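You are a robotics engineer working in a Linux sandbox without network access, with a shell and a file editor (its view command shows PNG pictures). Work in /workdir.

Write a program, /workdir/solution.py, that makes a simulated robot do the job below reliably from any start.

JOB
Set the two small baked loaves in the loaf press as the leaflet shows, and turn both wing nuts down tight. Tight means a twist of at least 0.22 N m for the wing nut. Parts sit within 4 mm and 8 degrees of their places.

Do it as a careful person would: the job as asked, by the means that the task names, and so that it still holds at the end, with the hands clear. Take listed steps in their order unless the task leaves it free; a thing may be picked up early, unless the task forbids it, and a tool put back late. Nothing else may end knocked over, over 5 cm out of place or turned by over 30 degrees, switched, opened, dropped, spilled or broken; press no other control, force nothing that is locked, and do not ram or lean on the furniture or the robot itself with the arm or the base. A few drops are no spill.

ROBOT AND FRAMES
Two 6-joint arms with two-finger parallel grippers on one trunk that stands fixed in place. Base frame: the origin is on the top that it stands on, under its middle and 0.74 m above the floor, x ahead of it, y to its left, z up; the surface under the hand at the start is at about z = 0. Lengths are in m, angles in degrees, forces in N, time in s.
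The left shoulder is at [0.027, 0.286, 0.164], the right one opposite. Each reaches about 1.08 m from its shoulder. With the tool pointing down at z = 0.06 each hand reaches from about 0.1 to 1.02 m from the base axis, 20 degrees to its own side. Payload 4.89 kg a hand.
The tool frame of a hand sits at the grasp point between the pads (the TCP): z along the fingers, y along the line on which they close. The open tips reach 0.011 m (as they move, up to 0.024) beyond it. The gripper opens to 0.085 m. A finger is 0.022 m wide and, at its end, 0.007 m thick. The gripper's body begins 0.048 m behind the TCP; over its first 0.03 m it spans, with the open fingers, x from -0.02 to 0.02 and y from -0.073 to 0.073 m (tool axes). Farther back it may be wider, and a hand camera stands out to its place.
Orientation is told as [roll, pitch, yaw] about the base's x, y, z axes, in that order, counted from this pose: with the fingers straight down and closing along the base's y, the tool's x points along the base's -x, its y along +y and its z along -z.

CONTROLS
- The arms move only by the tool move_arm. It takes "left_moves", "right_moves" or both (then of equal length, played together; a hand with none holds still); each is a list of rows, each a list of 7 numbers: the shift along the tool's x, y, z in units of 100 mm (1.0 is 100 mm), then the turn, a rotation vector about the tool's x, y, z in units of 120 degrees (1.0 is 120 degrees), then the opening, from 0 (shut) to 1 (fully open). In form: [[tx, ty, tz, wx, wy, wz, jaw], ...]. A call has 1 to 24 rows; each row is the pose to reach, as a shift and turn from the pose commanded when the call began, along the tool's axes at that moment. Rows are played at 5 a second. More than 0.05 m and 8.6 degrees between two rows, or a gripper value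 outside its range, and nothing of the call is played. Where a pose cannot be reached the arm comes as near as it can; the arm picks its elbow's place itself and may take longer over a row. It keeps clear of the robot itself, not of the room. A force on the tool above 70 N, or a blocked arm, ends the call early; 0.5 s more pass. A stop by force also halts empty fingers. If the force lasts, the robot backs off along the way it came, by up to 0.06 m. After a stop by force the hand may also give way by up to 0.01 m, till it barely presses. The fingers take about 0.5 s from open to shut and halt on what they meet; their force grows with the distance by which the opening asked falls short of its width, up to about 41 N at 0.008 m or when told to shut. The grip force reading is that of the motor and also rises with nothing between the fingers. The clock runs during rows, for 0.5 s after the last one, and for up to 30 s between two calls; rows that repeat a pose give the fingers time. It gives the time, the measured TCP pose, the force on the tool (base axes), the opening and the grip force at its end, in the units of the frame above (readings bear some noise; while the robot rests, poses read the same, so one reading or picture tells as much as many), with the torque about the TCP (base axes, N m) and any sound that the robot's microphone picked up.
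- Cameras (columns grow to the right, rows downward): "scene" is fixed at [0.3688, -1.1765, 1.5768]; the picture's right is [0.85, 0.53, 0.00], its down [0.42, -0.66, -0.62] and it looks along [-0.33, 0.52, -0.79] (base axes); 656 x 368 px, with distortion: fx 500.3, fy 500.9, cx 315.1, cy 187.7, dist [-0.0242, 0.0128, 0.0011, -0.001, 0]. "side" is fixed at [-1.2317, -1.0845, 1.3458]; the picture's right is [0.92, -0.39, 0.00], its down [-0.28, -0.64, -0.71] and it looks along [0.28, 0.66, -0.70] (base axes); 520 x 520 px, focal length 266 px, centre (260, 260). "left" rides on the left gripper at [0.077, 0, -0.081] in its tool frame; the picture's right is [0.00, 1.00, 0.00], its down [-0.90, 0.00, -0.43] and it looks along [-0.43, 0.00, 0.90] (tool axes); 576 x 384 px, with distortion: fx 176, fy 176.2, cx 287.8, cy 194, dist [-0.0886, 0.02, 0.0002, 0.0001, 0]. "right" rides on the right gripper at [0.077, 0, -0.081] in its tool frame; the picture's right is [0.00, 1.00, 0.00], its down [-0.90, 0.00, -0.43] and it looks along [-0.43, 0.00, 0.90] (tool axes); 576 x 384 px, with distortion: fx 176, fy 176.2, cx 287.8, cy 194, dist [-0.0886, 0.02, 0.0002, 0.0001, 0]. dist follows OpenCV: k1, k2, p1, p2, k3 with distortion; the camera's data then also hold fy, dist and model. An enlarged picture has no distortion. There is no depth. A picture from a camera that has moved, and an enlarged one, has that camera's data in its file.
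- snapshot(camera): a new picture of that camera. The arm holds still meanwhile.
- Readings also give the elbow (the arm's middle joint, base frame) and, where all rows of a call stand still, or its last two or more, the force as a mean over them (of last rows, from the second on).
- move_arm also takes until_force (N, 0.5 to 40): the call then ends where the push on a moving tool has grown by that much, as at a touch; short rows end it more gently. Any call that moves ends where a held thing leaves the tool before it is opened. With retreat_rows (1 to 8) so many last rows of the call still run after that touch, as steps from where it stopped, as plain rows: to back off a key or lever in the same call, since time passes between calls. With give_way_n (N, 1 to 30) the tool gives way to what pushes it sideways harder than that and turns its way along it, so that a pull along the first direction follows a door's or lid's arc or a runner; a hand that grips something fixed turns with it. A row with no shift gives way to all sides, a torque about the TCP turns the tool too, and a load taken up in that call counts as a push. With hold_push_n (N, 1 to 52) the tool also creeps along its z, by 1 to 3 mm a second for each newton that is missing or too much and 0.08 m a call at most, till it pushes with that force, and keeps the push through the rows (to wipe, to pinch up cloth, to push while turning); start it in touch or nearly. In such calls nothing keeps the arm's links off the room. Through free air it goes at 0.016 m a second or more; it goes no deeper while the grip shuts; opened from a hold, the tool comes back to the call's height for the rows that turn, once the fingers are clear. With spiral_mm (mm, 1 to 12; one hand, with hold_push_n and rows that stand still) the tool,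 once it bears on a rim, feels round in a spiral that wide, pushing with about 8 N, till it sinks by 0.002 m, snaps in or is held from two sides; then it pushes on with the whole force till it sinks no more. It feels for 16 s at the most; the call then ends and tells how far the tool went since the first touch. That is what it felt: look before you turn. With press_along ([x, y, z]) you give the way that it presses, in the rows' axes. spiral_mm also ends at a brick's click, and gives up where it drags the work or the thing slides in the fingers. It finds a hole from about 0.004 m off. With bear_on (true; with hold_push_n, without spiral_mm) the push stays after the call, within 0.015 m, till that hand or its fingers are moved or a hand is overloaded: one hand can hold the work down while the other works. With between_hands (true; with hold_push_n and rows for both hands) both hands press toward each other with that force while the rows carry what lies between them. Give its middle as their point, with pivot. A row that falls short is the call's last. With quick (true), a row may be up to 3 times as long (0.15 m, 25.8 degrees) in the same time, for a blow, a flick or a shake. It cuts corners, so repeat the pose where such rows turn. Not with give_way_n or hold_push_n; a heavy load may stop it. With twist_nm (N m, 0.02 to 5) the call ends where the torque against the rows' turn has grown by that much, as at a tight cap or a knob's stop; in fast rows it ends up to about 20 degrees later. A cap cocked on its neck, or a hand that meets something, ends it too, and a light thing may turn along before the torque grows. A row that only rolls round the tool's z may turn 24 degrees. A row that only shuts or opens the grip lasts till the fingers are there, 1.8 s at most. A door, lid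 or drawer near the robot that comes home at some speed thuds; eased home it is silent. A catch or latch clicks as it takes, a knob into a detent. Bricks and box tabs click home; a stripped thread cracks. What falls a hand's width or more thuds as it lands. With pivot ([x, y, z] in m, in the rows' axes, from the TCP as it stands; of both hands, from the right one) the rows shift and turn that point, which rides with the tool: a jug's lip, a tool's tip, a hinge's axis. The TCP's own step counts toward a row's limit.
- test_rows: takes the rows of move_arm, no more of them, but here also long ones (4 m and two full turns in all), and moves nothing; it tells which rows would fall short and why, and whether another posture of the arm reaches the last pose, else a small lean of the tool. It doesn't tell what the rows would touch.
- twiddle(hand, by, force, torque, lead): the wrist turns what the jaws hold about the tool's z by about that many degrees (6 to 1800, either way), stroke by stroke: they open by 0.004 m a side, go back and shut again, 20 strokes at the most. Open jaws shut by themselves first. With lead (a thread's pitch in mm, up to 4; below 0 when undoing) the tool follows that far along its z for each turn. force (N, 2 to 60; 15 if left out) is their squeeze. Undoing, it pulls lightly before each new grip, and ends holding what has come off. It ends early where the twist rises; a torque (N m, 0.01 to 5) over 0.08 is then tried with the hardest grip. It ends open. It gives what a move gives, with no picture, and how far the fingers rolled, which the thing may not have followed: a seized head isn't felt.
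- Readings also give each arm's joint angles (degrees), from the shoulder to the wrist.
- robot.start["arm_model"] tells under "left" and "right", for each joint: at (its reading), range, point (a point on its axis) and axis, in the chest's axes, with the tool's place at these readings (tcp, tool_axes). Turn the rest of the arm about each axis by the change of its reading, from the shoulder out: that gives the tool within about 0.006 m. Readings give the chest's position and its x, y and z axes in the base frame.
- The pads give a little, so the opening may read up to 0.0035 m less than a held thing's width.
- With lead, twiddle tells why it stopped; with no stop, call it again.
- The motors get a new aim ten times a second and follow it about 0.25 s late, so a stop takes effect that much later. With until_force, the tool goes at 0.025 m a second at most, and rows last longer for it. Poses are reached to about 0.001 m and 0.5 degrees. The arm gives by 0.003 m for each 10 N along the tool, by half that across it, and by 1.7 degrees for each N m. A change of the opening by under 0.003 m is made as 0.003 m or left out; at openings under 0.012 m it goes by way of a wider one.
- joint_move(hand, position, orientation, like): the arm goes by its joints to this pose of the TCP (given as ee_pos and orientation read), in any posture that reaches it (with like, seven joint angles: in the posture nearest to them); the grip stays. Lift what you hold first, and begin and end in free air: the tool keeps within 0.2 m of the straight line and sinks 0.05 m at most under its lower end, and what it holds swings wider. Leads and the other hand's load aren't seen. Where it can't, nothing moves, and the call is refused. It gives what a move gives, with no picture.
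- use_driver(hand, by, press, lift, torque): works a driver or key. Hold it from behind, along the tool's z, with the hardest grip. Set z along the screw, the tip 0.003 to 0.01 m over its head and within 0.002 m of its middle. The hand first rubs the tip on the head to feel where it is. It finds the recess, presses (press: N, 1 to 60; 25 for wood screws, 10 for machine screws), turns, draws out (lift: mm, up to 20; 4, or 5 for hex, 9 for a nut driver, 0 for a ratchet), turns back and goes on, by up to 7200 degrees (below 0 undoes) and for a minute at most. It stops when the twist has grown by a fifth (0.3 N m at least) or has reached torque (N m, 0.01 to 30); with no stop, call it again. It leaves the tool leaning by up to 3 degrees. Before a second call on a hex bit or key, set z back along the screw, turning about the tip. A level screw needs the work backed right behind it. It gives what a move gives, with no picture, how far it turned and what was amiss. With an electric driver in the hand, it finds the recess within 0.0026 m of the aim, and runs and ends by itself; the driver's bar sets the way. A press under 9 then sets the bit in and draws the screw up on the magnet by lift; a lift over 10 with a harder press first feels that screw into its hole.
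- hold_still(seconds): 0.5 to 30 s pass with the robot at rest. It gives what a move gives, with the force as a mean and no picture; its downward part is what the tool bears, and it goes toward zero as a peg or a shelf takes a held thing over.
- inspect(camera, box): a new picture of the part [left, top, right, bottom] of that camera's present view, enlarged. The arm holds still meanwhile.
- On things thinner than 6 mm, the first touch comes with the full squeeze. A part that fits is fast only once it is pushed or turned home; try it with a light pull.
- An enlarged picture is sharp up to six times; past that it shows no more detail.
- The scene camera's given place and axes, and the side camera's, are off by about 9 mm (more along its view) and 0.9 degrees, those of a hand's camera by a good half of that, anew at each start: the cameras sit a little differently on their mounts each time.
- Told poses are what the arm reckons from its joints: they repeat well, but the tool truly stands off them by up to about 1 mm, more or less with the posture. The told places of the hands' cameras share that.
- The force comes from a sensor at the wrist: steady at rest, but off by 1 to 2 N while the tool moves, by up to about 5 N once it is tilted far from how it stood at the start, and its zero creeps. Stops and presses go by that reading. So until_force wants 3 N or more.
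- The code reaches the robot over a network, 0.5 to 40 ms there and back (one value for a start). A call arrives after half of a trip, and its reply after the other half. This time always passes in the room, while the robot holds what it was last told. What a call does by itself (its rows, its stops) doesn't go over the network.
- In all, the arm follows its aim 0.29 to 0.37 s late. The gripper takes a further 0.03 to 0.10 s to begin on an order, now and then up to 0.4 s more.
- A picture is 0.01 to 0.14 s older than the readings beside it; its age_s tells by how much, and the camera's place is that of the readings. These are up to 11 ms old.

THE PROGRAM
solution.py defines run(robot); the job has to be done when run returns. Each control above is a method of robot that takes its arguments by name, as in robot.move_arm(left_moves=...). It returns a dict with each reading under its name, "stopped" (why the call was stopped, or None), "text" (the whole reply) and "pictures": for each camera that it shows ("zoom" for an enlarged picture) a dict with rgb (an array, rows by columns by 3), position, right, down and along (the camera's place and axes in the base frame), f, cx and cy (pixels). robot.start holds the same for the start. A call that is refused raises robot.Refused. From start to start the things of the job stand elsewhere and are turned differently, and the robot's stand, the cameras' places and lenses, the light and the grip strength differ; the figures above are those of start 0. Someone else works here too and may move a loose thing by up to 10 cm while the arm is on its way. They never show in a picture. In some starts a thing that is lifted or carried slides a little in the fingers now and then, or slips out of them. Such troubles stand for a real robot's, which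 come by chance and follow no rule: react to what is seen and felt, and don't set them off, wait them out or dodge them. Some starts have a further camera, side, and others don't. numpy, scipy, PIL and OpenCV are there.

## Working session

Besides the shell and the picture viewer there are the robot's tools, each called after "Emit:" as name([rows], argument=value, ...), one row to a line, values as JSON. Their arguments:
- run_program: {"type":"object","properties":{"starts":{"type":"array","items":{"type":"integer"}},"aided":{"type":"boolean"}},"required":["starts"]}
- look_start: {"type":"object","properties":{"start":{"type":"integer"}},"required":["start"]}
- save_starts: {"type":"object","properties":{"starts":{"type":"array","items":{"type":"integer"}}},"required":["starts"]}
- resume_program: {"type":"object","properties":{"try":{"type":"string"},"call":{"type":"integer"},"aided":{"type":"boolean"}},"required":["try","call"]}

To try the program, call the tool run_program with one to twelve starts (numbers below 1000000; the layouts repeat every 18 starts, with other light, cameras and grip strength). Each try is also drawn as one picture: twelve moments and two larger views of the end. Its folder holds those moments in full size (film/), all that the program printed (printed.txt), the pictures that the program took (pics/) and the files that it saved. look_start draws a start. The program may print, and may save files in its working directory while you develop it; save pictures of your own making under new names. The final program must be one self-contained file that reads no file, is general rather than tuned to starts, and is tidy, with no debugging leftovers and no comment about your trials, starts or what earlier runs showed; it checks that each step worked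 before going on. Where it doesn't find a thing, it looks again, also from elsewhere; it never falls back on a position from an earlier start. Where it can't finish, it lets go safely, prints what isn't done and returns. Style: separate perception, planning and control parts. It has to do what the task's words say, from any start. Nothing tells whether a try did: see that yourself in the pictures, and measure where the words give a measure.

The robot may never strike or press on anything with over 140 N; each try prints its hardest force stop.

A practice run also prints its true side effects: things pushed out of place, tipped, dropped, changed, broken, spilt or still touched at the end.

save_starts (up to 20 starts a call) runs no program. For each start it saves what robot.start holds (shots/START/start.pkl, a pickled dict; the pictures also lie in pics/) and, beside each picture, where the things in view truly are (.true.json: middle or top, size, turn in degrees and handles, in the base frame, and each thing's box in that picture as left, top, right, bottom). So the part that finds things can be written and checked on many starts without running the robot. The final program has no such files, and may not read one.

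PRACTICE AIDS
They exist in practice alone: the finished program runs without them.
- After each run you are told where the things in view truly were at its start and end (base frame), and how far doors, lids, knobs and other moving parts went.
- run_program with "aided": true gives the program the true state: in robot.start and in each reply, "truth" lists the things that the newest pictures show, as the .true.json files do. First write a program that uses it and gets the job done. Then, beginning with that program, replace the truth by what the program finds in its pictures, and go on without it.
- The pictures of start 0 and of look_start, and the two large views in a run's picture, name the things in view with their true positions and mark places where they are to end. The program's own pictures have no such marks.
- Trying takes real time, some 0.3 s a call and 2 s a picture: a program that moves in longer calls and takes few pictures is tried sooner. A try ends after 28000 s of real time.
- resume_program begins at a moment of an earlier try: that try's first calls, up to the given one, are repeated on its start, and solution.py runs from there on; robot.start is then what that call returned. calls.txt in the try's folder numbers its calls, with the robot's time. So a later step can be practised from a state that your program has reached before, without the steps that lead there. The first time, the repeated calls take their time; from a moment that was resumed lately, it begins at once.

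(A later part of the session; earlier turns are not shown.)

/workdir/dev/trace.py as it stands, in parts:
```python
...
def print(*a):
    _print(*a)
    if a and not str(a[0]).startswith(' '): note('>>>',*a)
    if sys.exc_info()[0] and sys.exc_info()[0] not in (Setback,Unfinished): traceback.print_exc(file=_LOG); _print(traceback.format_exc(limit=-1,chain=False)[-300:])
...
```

```bash
cd /workdir; sort -k2 -n /tmp/memlog.txt | tail -3; sed -n '1,40p' /tmp/memlog.txt | tr '\n' ';'; echo; cat src/w_screwing.py; python3 - <<'EOF'
import cv2,numpy as np,glob,re
ims=[]
for s in range(224,236):
    fs=sorted(glob.glob(f'/workdir/runs/045_start{s}/film/*'))
    if s==224: print(fs)
    im=cv2.imread(f'/workdir/runs/045_start{s}/film.png')
    print(s,im.shape,len(fs))
EOF
```

```text
18:59:10 3184 800
18:59:13 3196 787
18:59:16 3226 758
18:56:35 421 3562;18:56:38 420 3564;18:56:41 413 3571;18:56:44 409 3575;18:56:47 409 3575;18:56:50 408 3575;18:56:53 408 3576;18:56:56 408 3576;18:56:59 408 3576;18:57:02 408 3576;18:57:05 408 3576;18:57:08 408 3576;18:57:11 701 3282;18:57:14 776 3208;18:57:17 800 3183;18:57:20 930 3054;18:57:23 1161 2823;18:57:26 1205 2779;18:57:29 1295 2689;18:57:32 1458 2526;18:57:36 1877 2107;18:57:39 2023 1960;18:57:42 2224 1760;18:57:45 2546 1438;18:57:48 2601 1382;18:57:51 2621 1363;18:57:54 2632 1352;18:57:57 2949 1035;18:58:00 3065 919;18:58:03 3065 919;18:58:06 3067 916;18:58:09 3068 916;18:58:12 3099 885;18:58:15 3106 877;18:58:18 3106 877;18:58:21 3106 878;18:58:24 3108 876;18:58:27 3107 877;18:58:30 3115 869;18:58:33 3115 869;


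# ======================================================================================
# Control: turning the wing nuts
# ======================================================================================

class Screwing:
    """Turns a wing nut down its stud in half turns, and then tight."""
    PITCH = 1.25 * MM
    DROP = 7 * MM                 # from the first thread down to the washer
    OPENING = 54 * MM
    SEATED, TIGHT = 0.12, 0.5    # N m; the second is well over what the job asks, and does not yet drag the base
    MOST_STROKES, FORK_SWEEP = 16, 87

    def __init__(self, handler, seat):
        self.handler, self.mover, self.arms = handler, handler.mover, handler.arms
        self.seat = seat
        self.seated = self.tight = False

    @property
    def nut(self):
        return self.seat.thing

    @property
    def axis(self):
        """The frame of the nut when it is down."""
        return self.seat.pose @ shift(z=-self.DROP)

    @property
    def height(self):
        return (inverse(self.axis) @ self.nut.pose)[2, 3]

    @property
    def yaw(self):
        return heading((inverse(self.axis) @ self.nut.pose)[:3, 0])

    def _tool(self, grip, yaw):
        return self.axis @ shift(z=max(self.height, 0.0)) @ turn(EZ, yaw) @ grip.tool

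    def _wings_near(self, yaw):
        return yaw + (self.yaw - yaw + 90) % 180 - 90

    def _look(self):
        """Corrects the places of the base and of the nut on its stud."""
        view = self.handler.surveyor.look(self.handler.hand, around(NUT, self.nut.pose, 25 * MM))
        self.handler.measure_host(self.seat, view)
        hold = belief([0.7 * MM, 0.7 * MM, 2 * MM], [1, 1, 15])
        guesses = [self.axis @ shift(z=self.height + rise) @ turn(EZ, self.yaw + yaw)
                   for rise in (0, 3 * MM) for yaw in range(0, 180, 20)]
        fits = [self.handler.scene.fitted(self.nut, [view], guess, 3 * MM, hold) for guess in guesses]
        fit = max(fits, key=lambda fit: fit.score)
        if fit.score < NUT.least_score:
            if self.height > self.DROP - 2 * MM:  # not yet on the thread, it may have come off
                self.nut.lost, self.nut.placed, self.seat.thing = True, False, None
            raise Setback("a wing nut is not seen on its stud")
        self.nut.pose = fit.pose

    def _stand_at_wings(self, grip, opening, yaws, sweep):
        """Brings open fingers down round the nut. Returns the yaws of the tool and of the end of its free turn."""
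        frame = self.axis @ shift(z=max(self.height, 0.0))
        for hand, first in self.handler.planner.turnings(frame, grip, opening, yaws, sweep)[:12]:
            self.mover.park(other(hand))
            self.handler.hand, self.arms.opening[hand] = hand, opening
            yaw = self._wings_near(first - 89)
            above = moved(self._tool(grip, yaw), 0.035 * EZ)
            if self.mover.way(hand, above, [self._tool(grip, a) for a in [yaw, *np.linspace(first, first - sweep, 4)]]):
                break
        else:
            raise Setback("no hand has room to turn a wing nut")
        self.mover.travel(hand, above)
        self.handler.measure_base()
        self._look()
        if abs(self._wings_near(yaw) - yaw) > 15:
            raise Setback("a wing nut stands otherwise than was planned for")
        yaw = self._wings_near(yaw)
        self.arms.go(hand, moved(self._tool(grip, yaw), 0.025 * EZ))
        if self.mover.feel(hand, self._tool(grip, yaw), 6, 5 * MM):
            raise Setback("the fingers met something on the way to a wing nut")
        return yaw, first - sweep

    def _turn(self, grip, first, last, step, **options):
        yaws = np.linspace(first, last, int(np.ceil(abs(last - first) / step)) + 2)[1:]
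        return self.arms.play(self.handler.hand, [self._tool(grip, yaw) for yaw in yaws], **options)

    def _leave(self):
        self.mover.slide(self.handler.hand, 0.035 * EZ)
        self.arms.settle(self.handler.hand)
        self._look()

    def run_down(self):
        """Turns the nut by its wing tips until it meets the washer. The first strokes press it onto the thread."""
        yaw, last = self._stand_at_wings(SCREWING_GRIP, self.OPENING, range(0, 360, 15), 180)
        hand, pressed = self.handler.hand, 2 * (self.height > self.DROP - 2.5 * MM)
        for stroke in range(self.MOST_STROKES):
            self.arms.set_jaws(hand, 0.0)
            if abs(self.arms.gap(hand) - SCREWING_GRIP.width) > 4 * MM:
                raise Setback("a wing nut is not between the fingers")
            options = {"hold_push_n": 5} if stroke < pressed else {"twist_nm": self.SEATED}
            stopped = self._turn(SCREWING_GRIP, yaw, last, 8, **options)
            lower = max(self.height - self.PITCH * (yaw - last) / 360, 0.0)
            wings = heading((inverse(self.axis) @ self.arms.pose(hand) @ inverse(SCREWING_GRIP.tool))[:3, 0])
            self.nut.pose = self.axis @ shift(z=lower) @ turn(EZ, wings)
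            self.arms.set_jaws(hand, self.OPENING)
            if stopped:
                break
            yaw = last + 180
            self._turn(SCREWING_GRIP, wings, yaw, 8)
        self._leave()
        self.seated = bool(stopped) and self.height < 2 * MM
        if not self.seated:
            raise Setback("a wing nut does not come down on its washer")

    def tighten(self):
        """Turns the nut on in small steps, with its wings between the fingers as in a fork, until it is tight."""
        yaw, last = self._stand_at_wings(FORK_GRIP, FORK_GRIP.width, (self.yaw, self.yaw + 180), self.FORK_SWEEP)
        hand = self.handler.hand
        self.arms.rest()
        zero, twist = self.arms.torque(hand)[2], 0.0
        for step in itertools.chain([24], itertools.repeat(2)):
            if twist >= self.TIGHT or yaw - step < last or self._turn(FORK_GRIP, yaw, yaw - step, 6):
                break
            yaw, twist = yaw - step, self.arms.torque(hand)[2] - zero
        self._turn(FORK_GRIP, yaw, yaw + 18, 6)
        self._leave()
        self.tight = twist >= self.TIGHT and self.height < 2 * MM
        if not self.tight:
            self.seated = twist > self.SEATED
            raise Setback("a wing nut is not yet tight")
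['/workdir/runs/045_start224/film/00_0s.png', '/workdir/runs/045_start224/film/01_35s.png', '/workdir/runs/045_start224/film/02_71s.png', '/workdir/runs/045_start224/film/03_138s.png', '/workdir/runs/045_start224/film/04_197s.png', '/workdir/runs/045_start224/film/05_274s.png', '/workdir/runs/045_start224/film/06_427s.png', '/workdir/runs/045_start224/film/07_587s.png', '/workdir/runs/045_start224/film/08_764s.png', '/workdir/runs/045_start224/film/09_896s.png', '/workdir/runs/045_start224/film/10_1048s.png', '/workdir/runs/045_start224/film/11_1209s.png']
224 (1000, 1280, 3) 12
225 (1000, 1280, 3) 12
226 (1000, 1280, 3) 12
227 (1000, 1280, 3) 12
228 (1000, 1280, 3) 12
229 (1000, 1280, 3) 12
230 (1000, 1280, 3) 12
231 (1000, 1280, 3) 12
232 (1000, 1280, 3) 12
233 (1000, 1280, 3) 12
234 (1000, 1280, 3) 12
235 (1000, 1280, 3) 12
```

```bash
cd /workdir && python3 - <<'EOF'
import cv2,numpy as np,glob,re,os
def cell(im,t,W=440,H=300):
    h,w=im.shape[:2]; s=min(W/w,H/h); im=cv2.resize(im,None,fx=s,fy=s,interpolation=cv2.INTER_AREA if s<1 else cv2.INTER_CUBIC)[:H,:W]
    c=np.zeros((H,W,3),np.uint8); c[:im.shape[0],:im.shape[1]]=im; cv2.putText(c,t,(5,20),0,0.7,(0,255,255),2); return c
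A,B=[],[]
for s in range(224,236):
    d=f'/workdir/runs/045_start{s}'
    im=cv2.imread(sorted(glob.glob(d+'/film/*'))[-1]); A.append(cell(im,str(s)))
    z=sorted(glob.glob(d+'/pics/*_zoom.png'),key=lambda p:int(os.path.basename(p).split('_')[0]))
    B.append(cell(cv2.imread(z[-1]),str(s)))
for n,L in (('a',A),('b',B)):
    cv2.imwrite(f'/tmp/end_{n}.png',np.vstack([np.hstack(L[i:i+4]) for i in (0,4,8)]))
EOF
```

```text
(no output)
```

View /tmp/end_a.png

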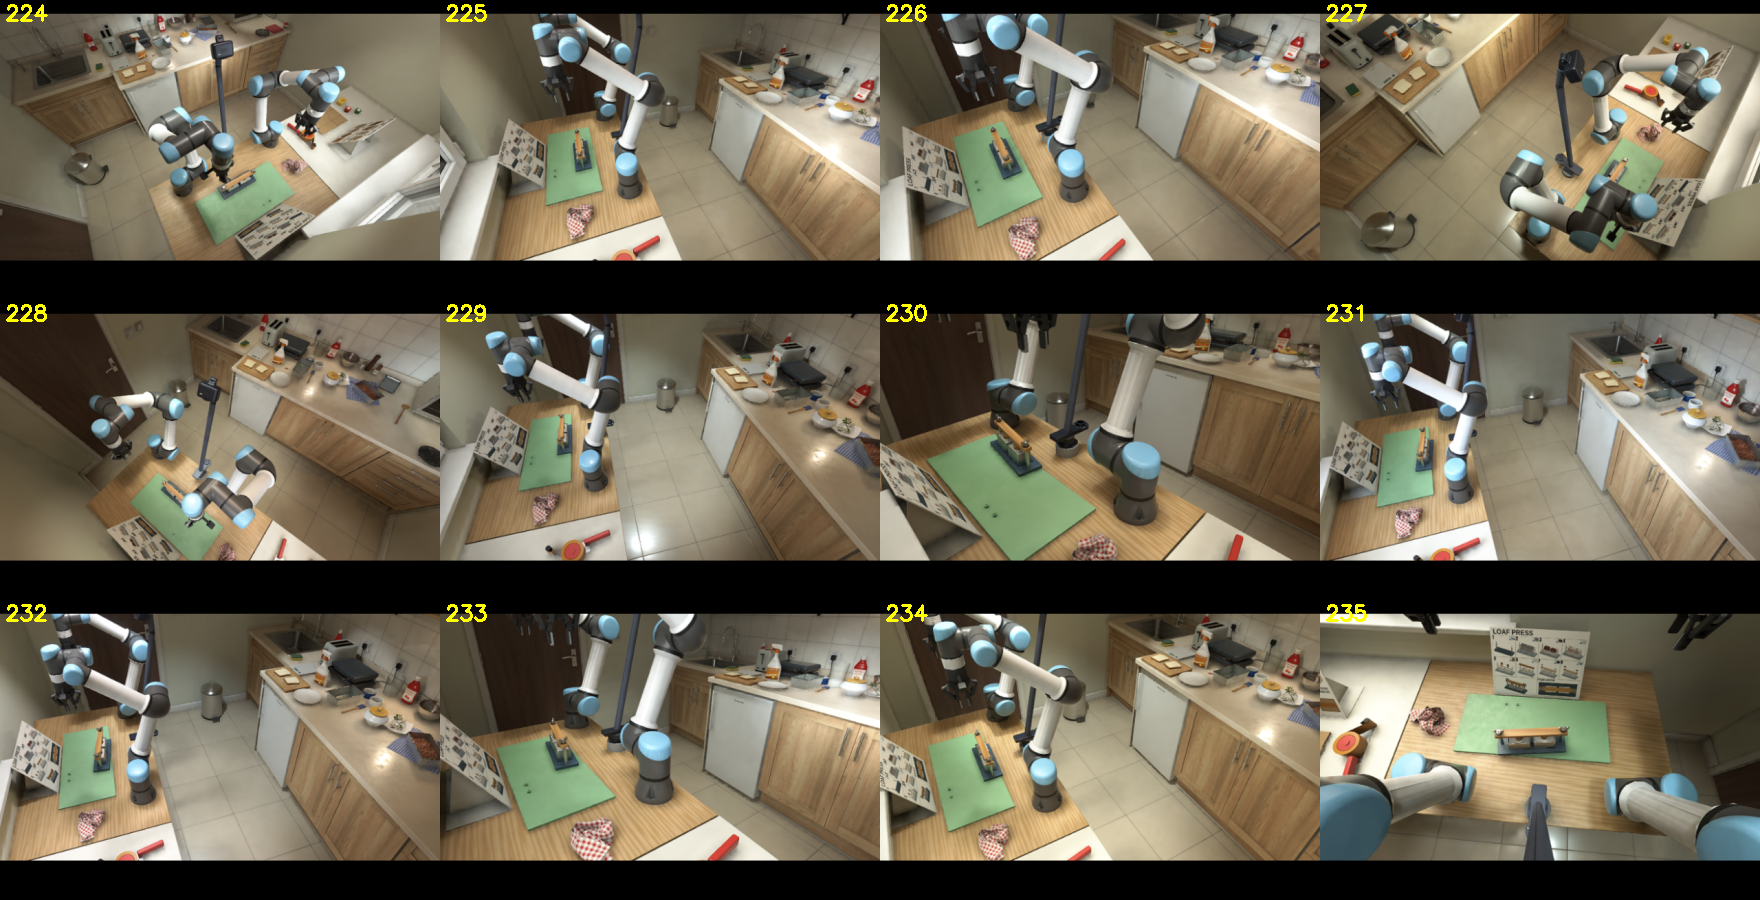

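View /tmp/end_b.png

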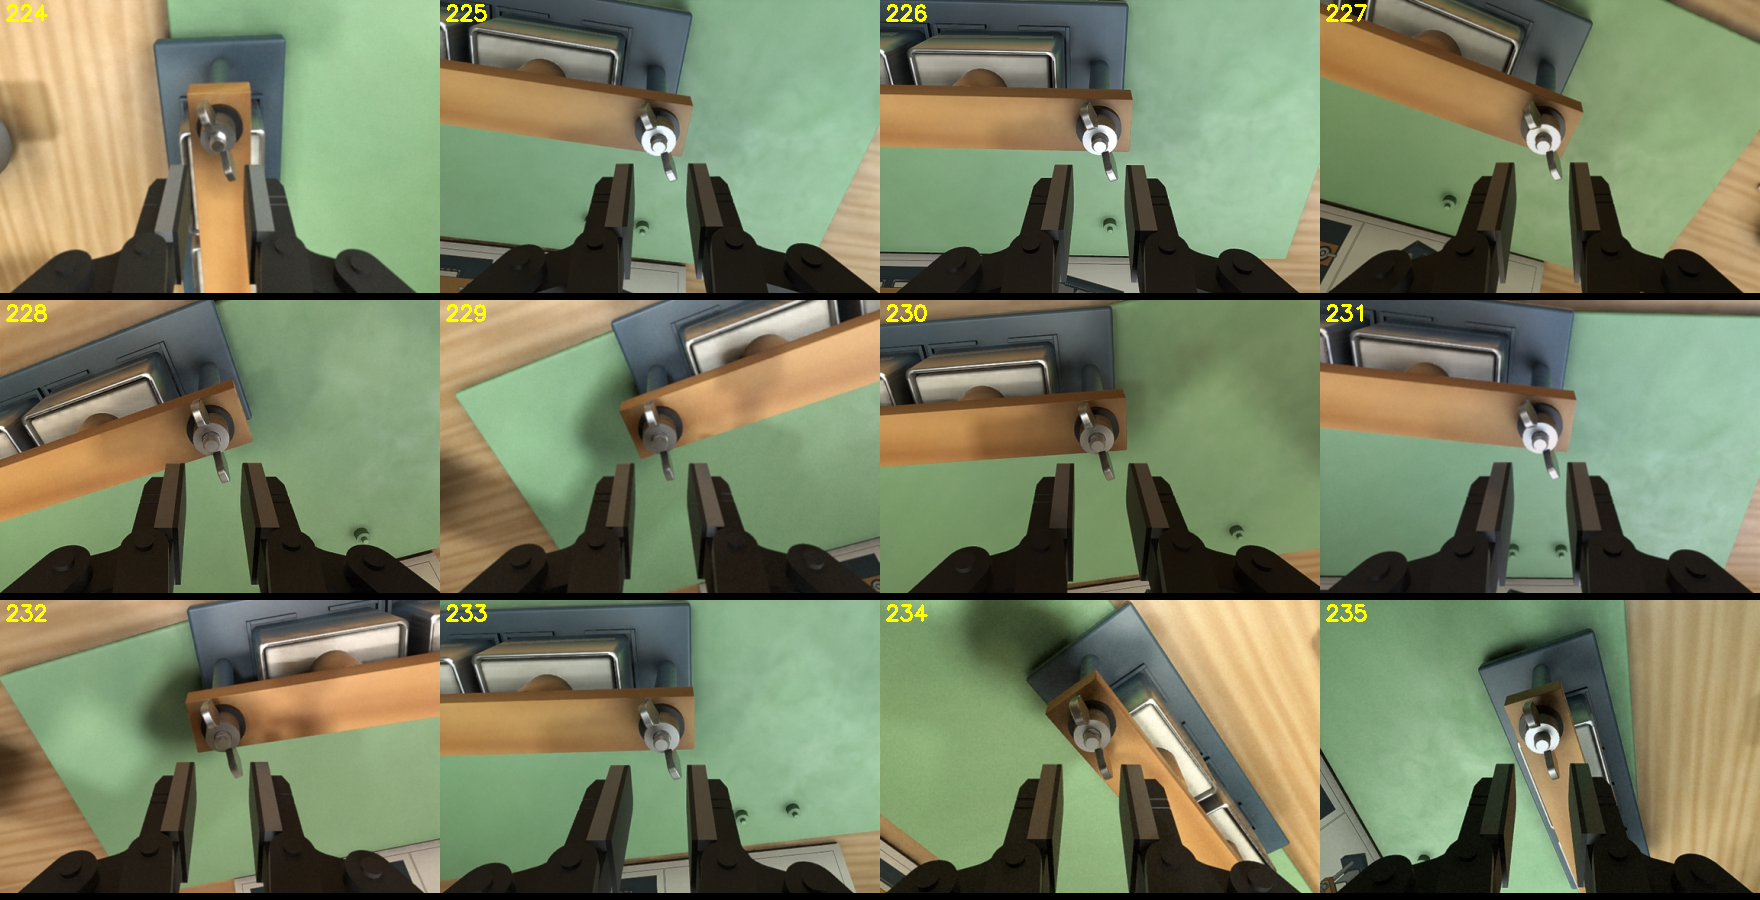

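View /workdir/runs/045_start224/film.png

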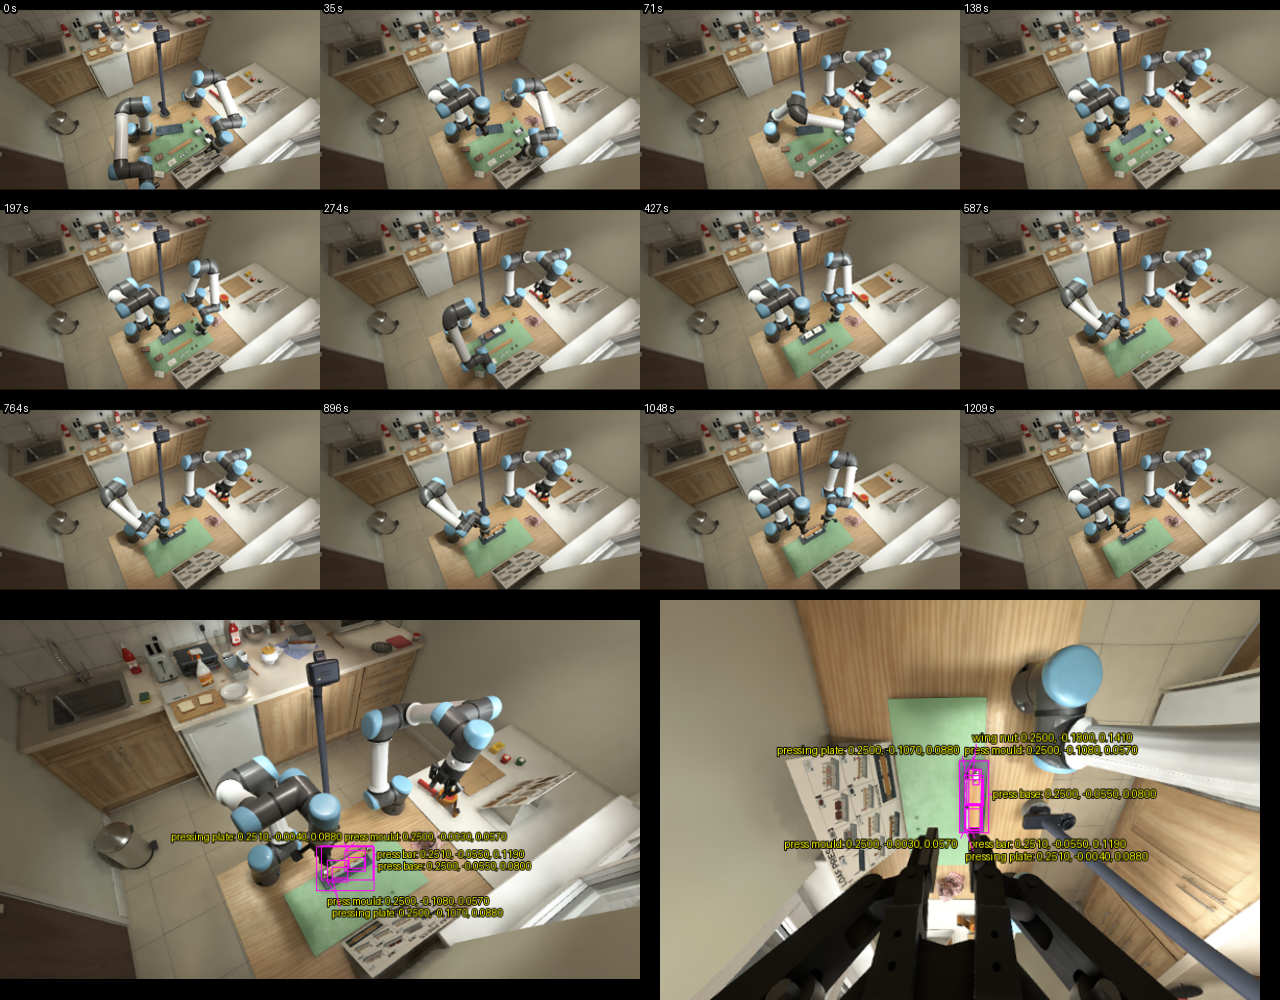

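```bash
cd /workdir && tail -8 runs/045_start224/calls.txt; grep -n "def park" -A22 src/t_mover.py; cmp solution.py /tmp/solution045.py && echo same; grep -n "open(\|import \|truth\|print(" solution.py
```

```text
858 1200.3 s move_arm
859 1201.3 s hold_still
860 1202.4 s move_arm
861 1203.7 s move_arm
862 1204.7 s hold_still
863 1204.8 s test_rows
864 1207.9 s move_arm
865 1208.9 s hold_still
32:    def park(self, hand):
33-        if not self._is_parked(hand):
34-            self.travel(hand, self.router.parked[hand])
35-
36-    def _is_parked(self, hand):
37-        return distance(self.arms.aim[hand], self.router.parked[hand]) < 0.01
38-
39:    def park_both(self):
40-        """Parks the hands; one that is hemmed in goes after the other."""
41-        away = [hand for hand in HANDS if not self._is_parked(hand)]
42-        for hand in sorted(away, key=lambda hand: not any(self._routes(hand, self.router.parked[hand]))):
43-            self.park(hand)
44-
45-    def rehearses(self, transfer):
46-        """Whether there are ways for the whole of a transfer."""
47-        hand, pick, place = transfer.hand, transfer.pick, transfer.place
48-        self.park(other(hand))
49-        load = Load(hand, transfer.thing, inverse(transfer.grip.tool), transfer.grip)
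50-        lifted = {**self.arms.aim, hand: moved(pick.tool, Planner.FIRST_LIFT * pick.up)}
51-        carries = itertools.islice(self.router.routes(hand, lifted, place.above, load.grip.width, load), 2)
52-        return any(self.way(hand, pick.above, [pick.tool, *thinned(carry, 12), place.tool]) for carry in carries)
53-
54-    def slide(self, hand, offset, step=0.03):
55-        """Moves the tool straight by an offset."""
56-        self.arms.go(hand, moved(self.arms.aim[hand], offset), step)
57-
58-    def feel(self, hand, target, force, step):
59-        """Moves slowly towards a pose; tells whether it met something on the way."""
60-        return bool(self.arms.go(hand, target, step, until_force=force))
same
13:import collections
14:import functools
15:import itertools
16:from dataclasses import dataclass, replace
18:import cv2
19:import numpy as np
20:from scipy import ndimage, signal
21:from scipy.linalg import block_diag
22:from scipy.spatial import ConvexHull
23:from scipy.spatial.transform import Rotation
2932:                print(f"Setback: {setback}.")
3046:                print(f"While clearing the hands: {setback}.")
3053:        print("The loaves are in the press, and both wing nuts are tight.")
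3055:        print(f"Not done, because {reason}: {', '.join(step.name for step in job.undone())}.")
```

```bash
cd /workdir && cat > /tmp/seq.py <<'EOF'
import cv2,numpy as np,glob,os,sys,json
def seq(d):
    z=sorted(glob.glob(d+'/pics/*_zoom.png'),key=lambda p:int(os.path.basename(p).split('_')[0]))
    n=[int(os.path.basename(p).split('_')[0]) for p in z]
    out=[]
    for i,p in enumerate(z):  # drop the tiles of stitched views
        run=[j for j in range(len(z)) if n[j]-j==n[i]-i]
        if len(run)>=4 and run.index(i)<len(run)//4*4: continue
        out.append((n[i],p))
    return out
def sheet(items,path,W=250,H=167,cols=8):
    cs=[]
    for n,p in items:
        c=cv2.resize(cv2.imread(p),(W,H),interpolation=cv2.INTER_AREA); cv2.putText(c,str(n),(3,15),0,0.5,(0,255,255),1,cv2.LINE_AA); cs.append(c)
    while len(cs)%cols: cs.append(np.zeros((H,W,3),np.uint8))
    cv2.imwrite(path,np.vstack([np.hstack(cs[i:i+cols]) for i in range(0,len(cs),cols)]))
if __name__=='__main__':
    s=seq('/workdir/runs/'+sys.argv[1]); a,b=int(sys.argv[2]),int(sys.argv[3]); print(len(s)); sheet(s[a:b] if b else s[a:],sys.argv[4])
EOF
python3 /tmp/seq.py 045_start225 -48 -8 /tmp/q1.png; python3 /tmp/seq.py 045_start233 -40 -8 /tmp/q2.png
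```

```text
113
105
```

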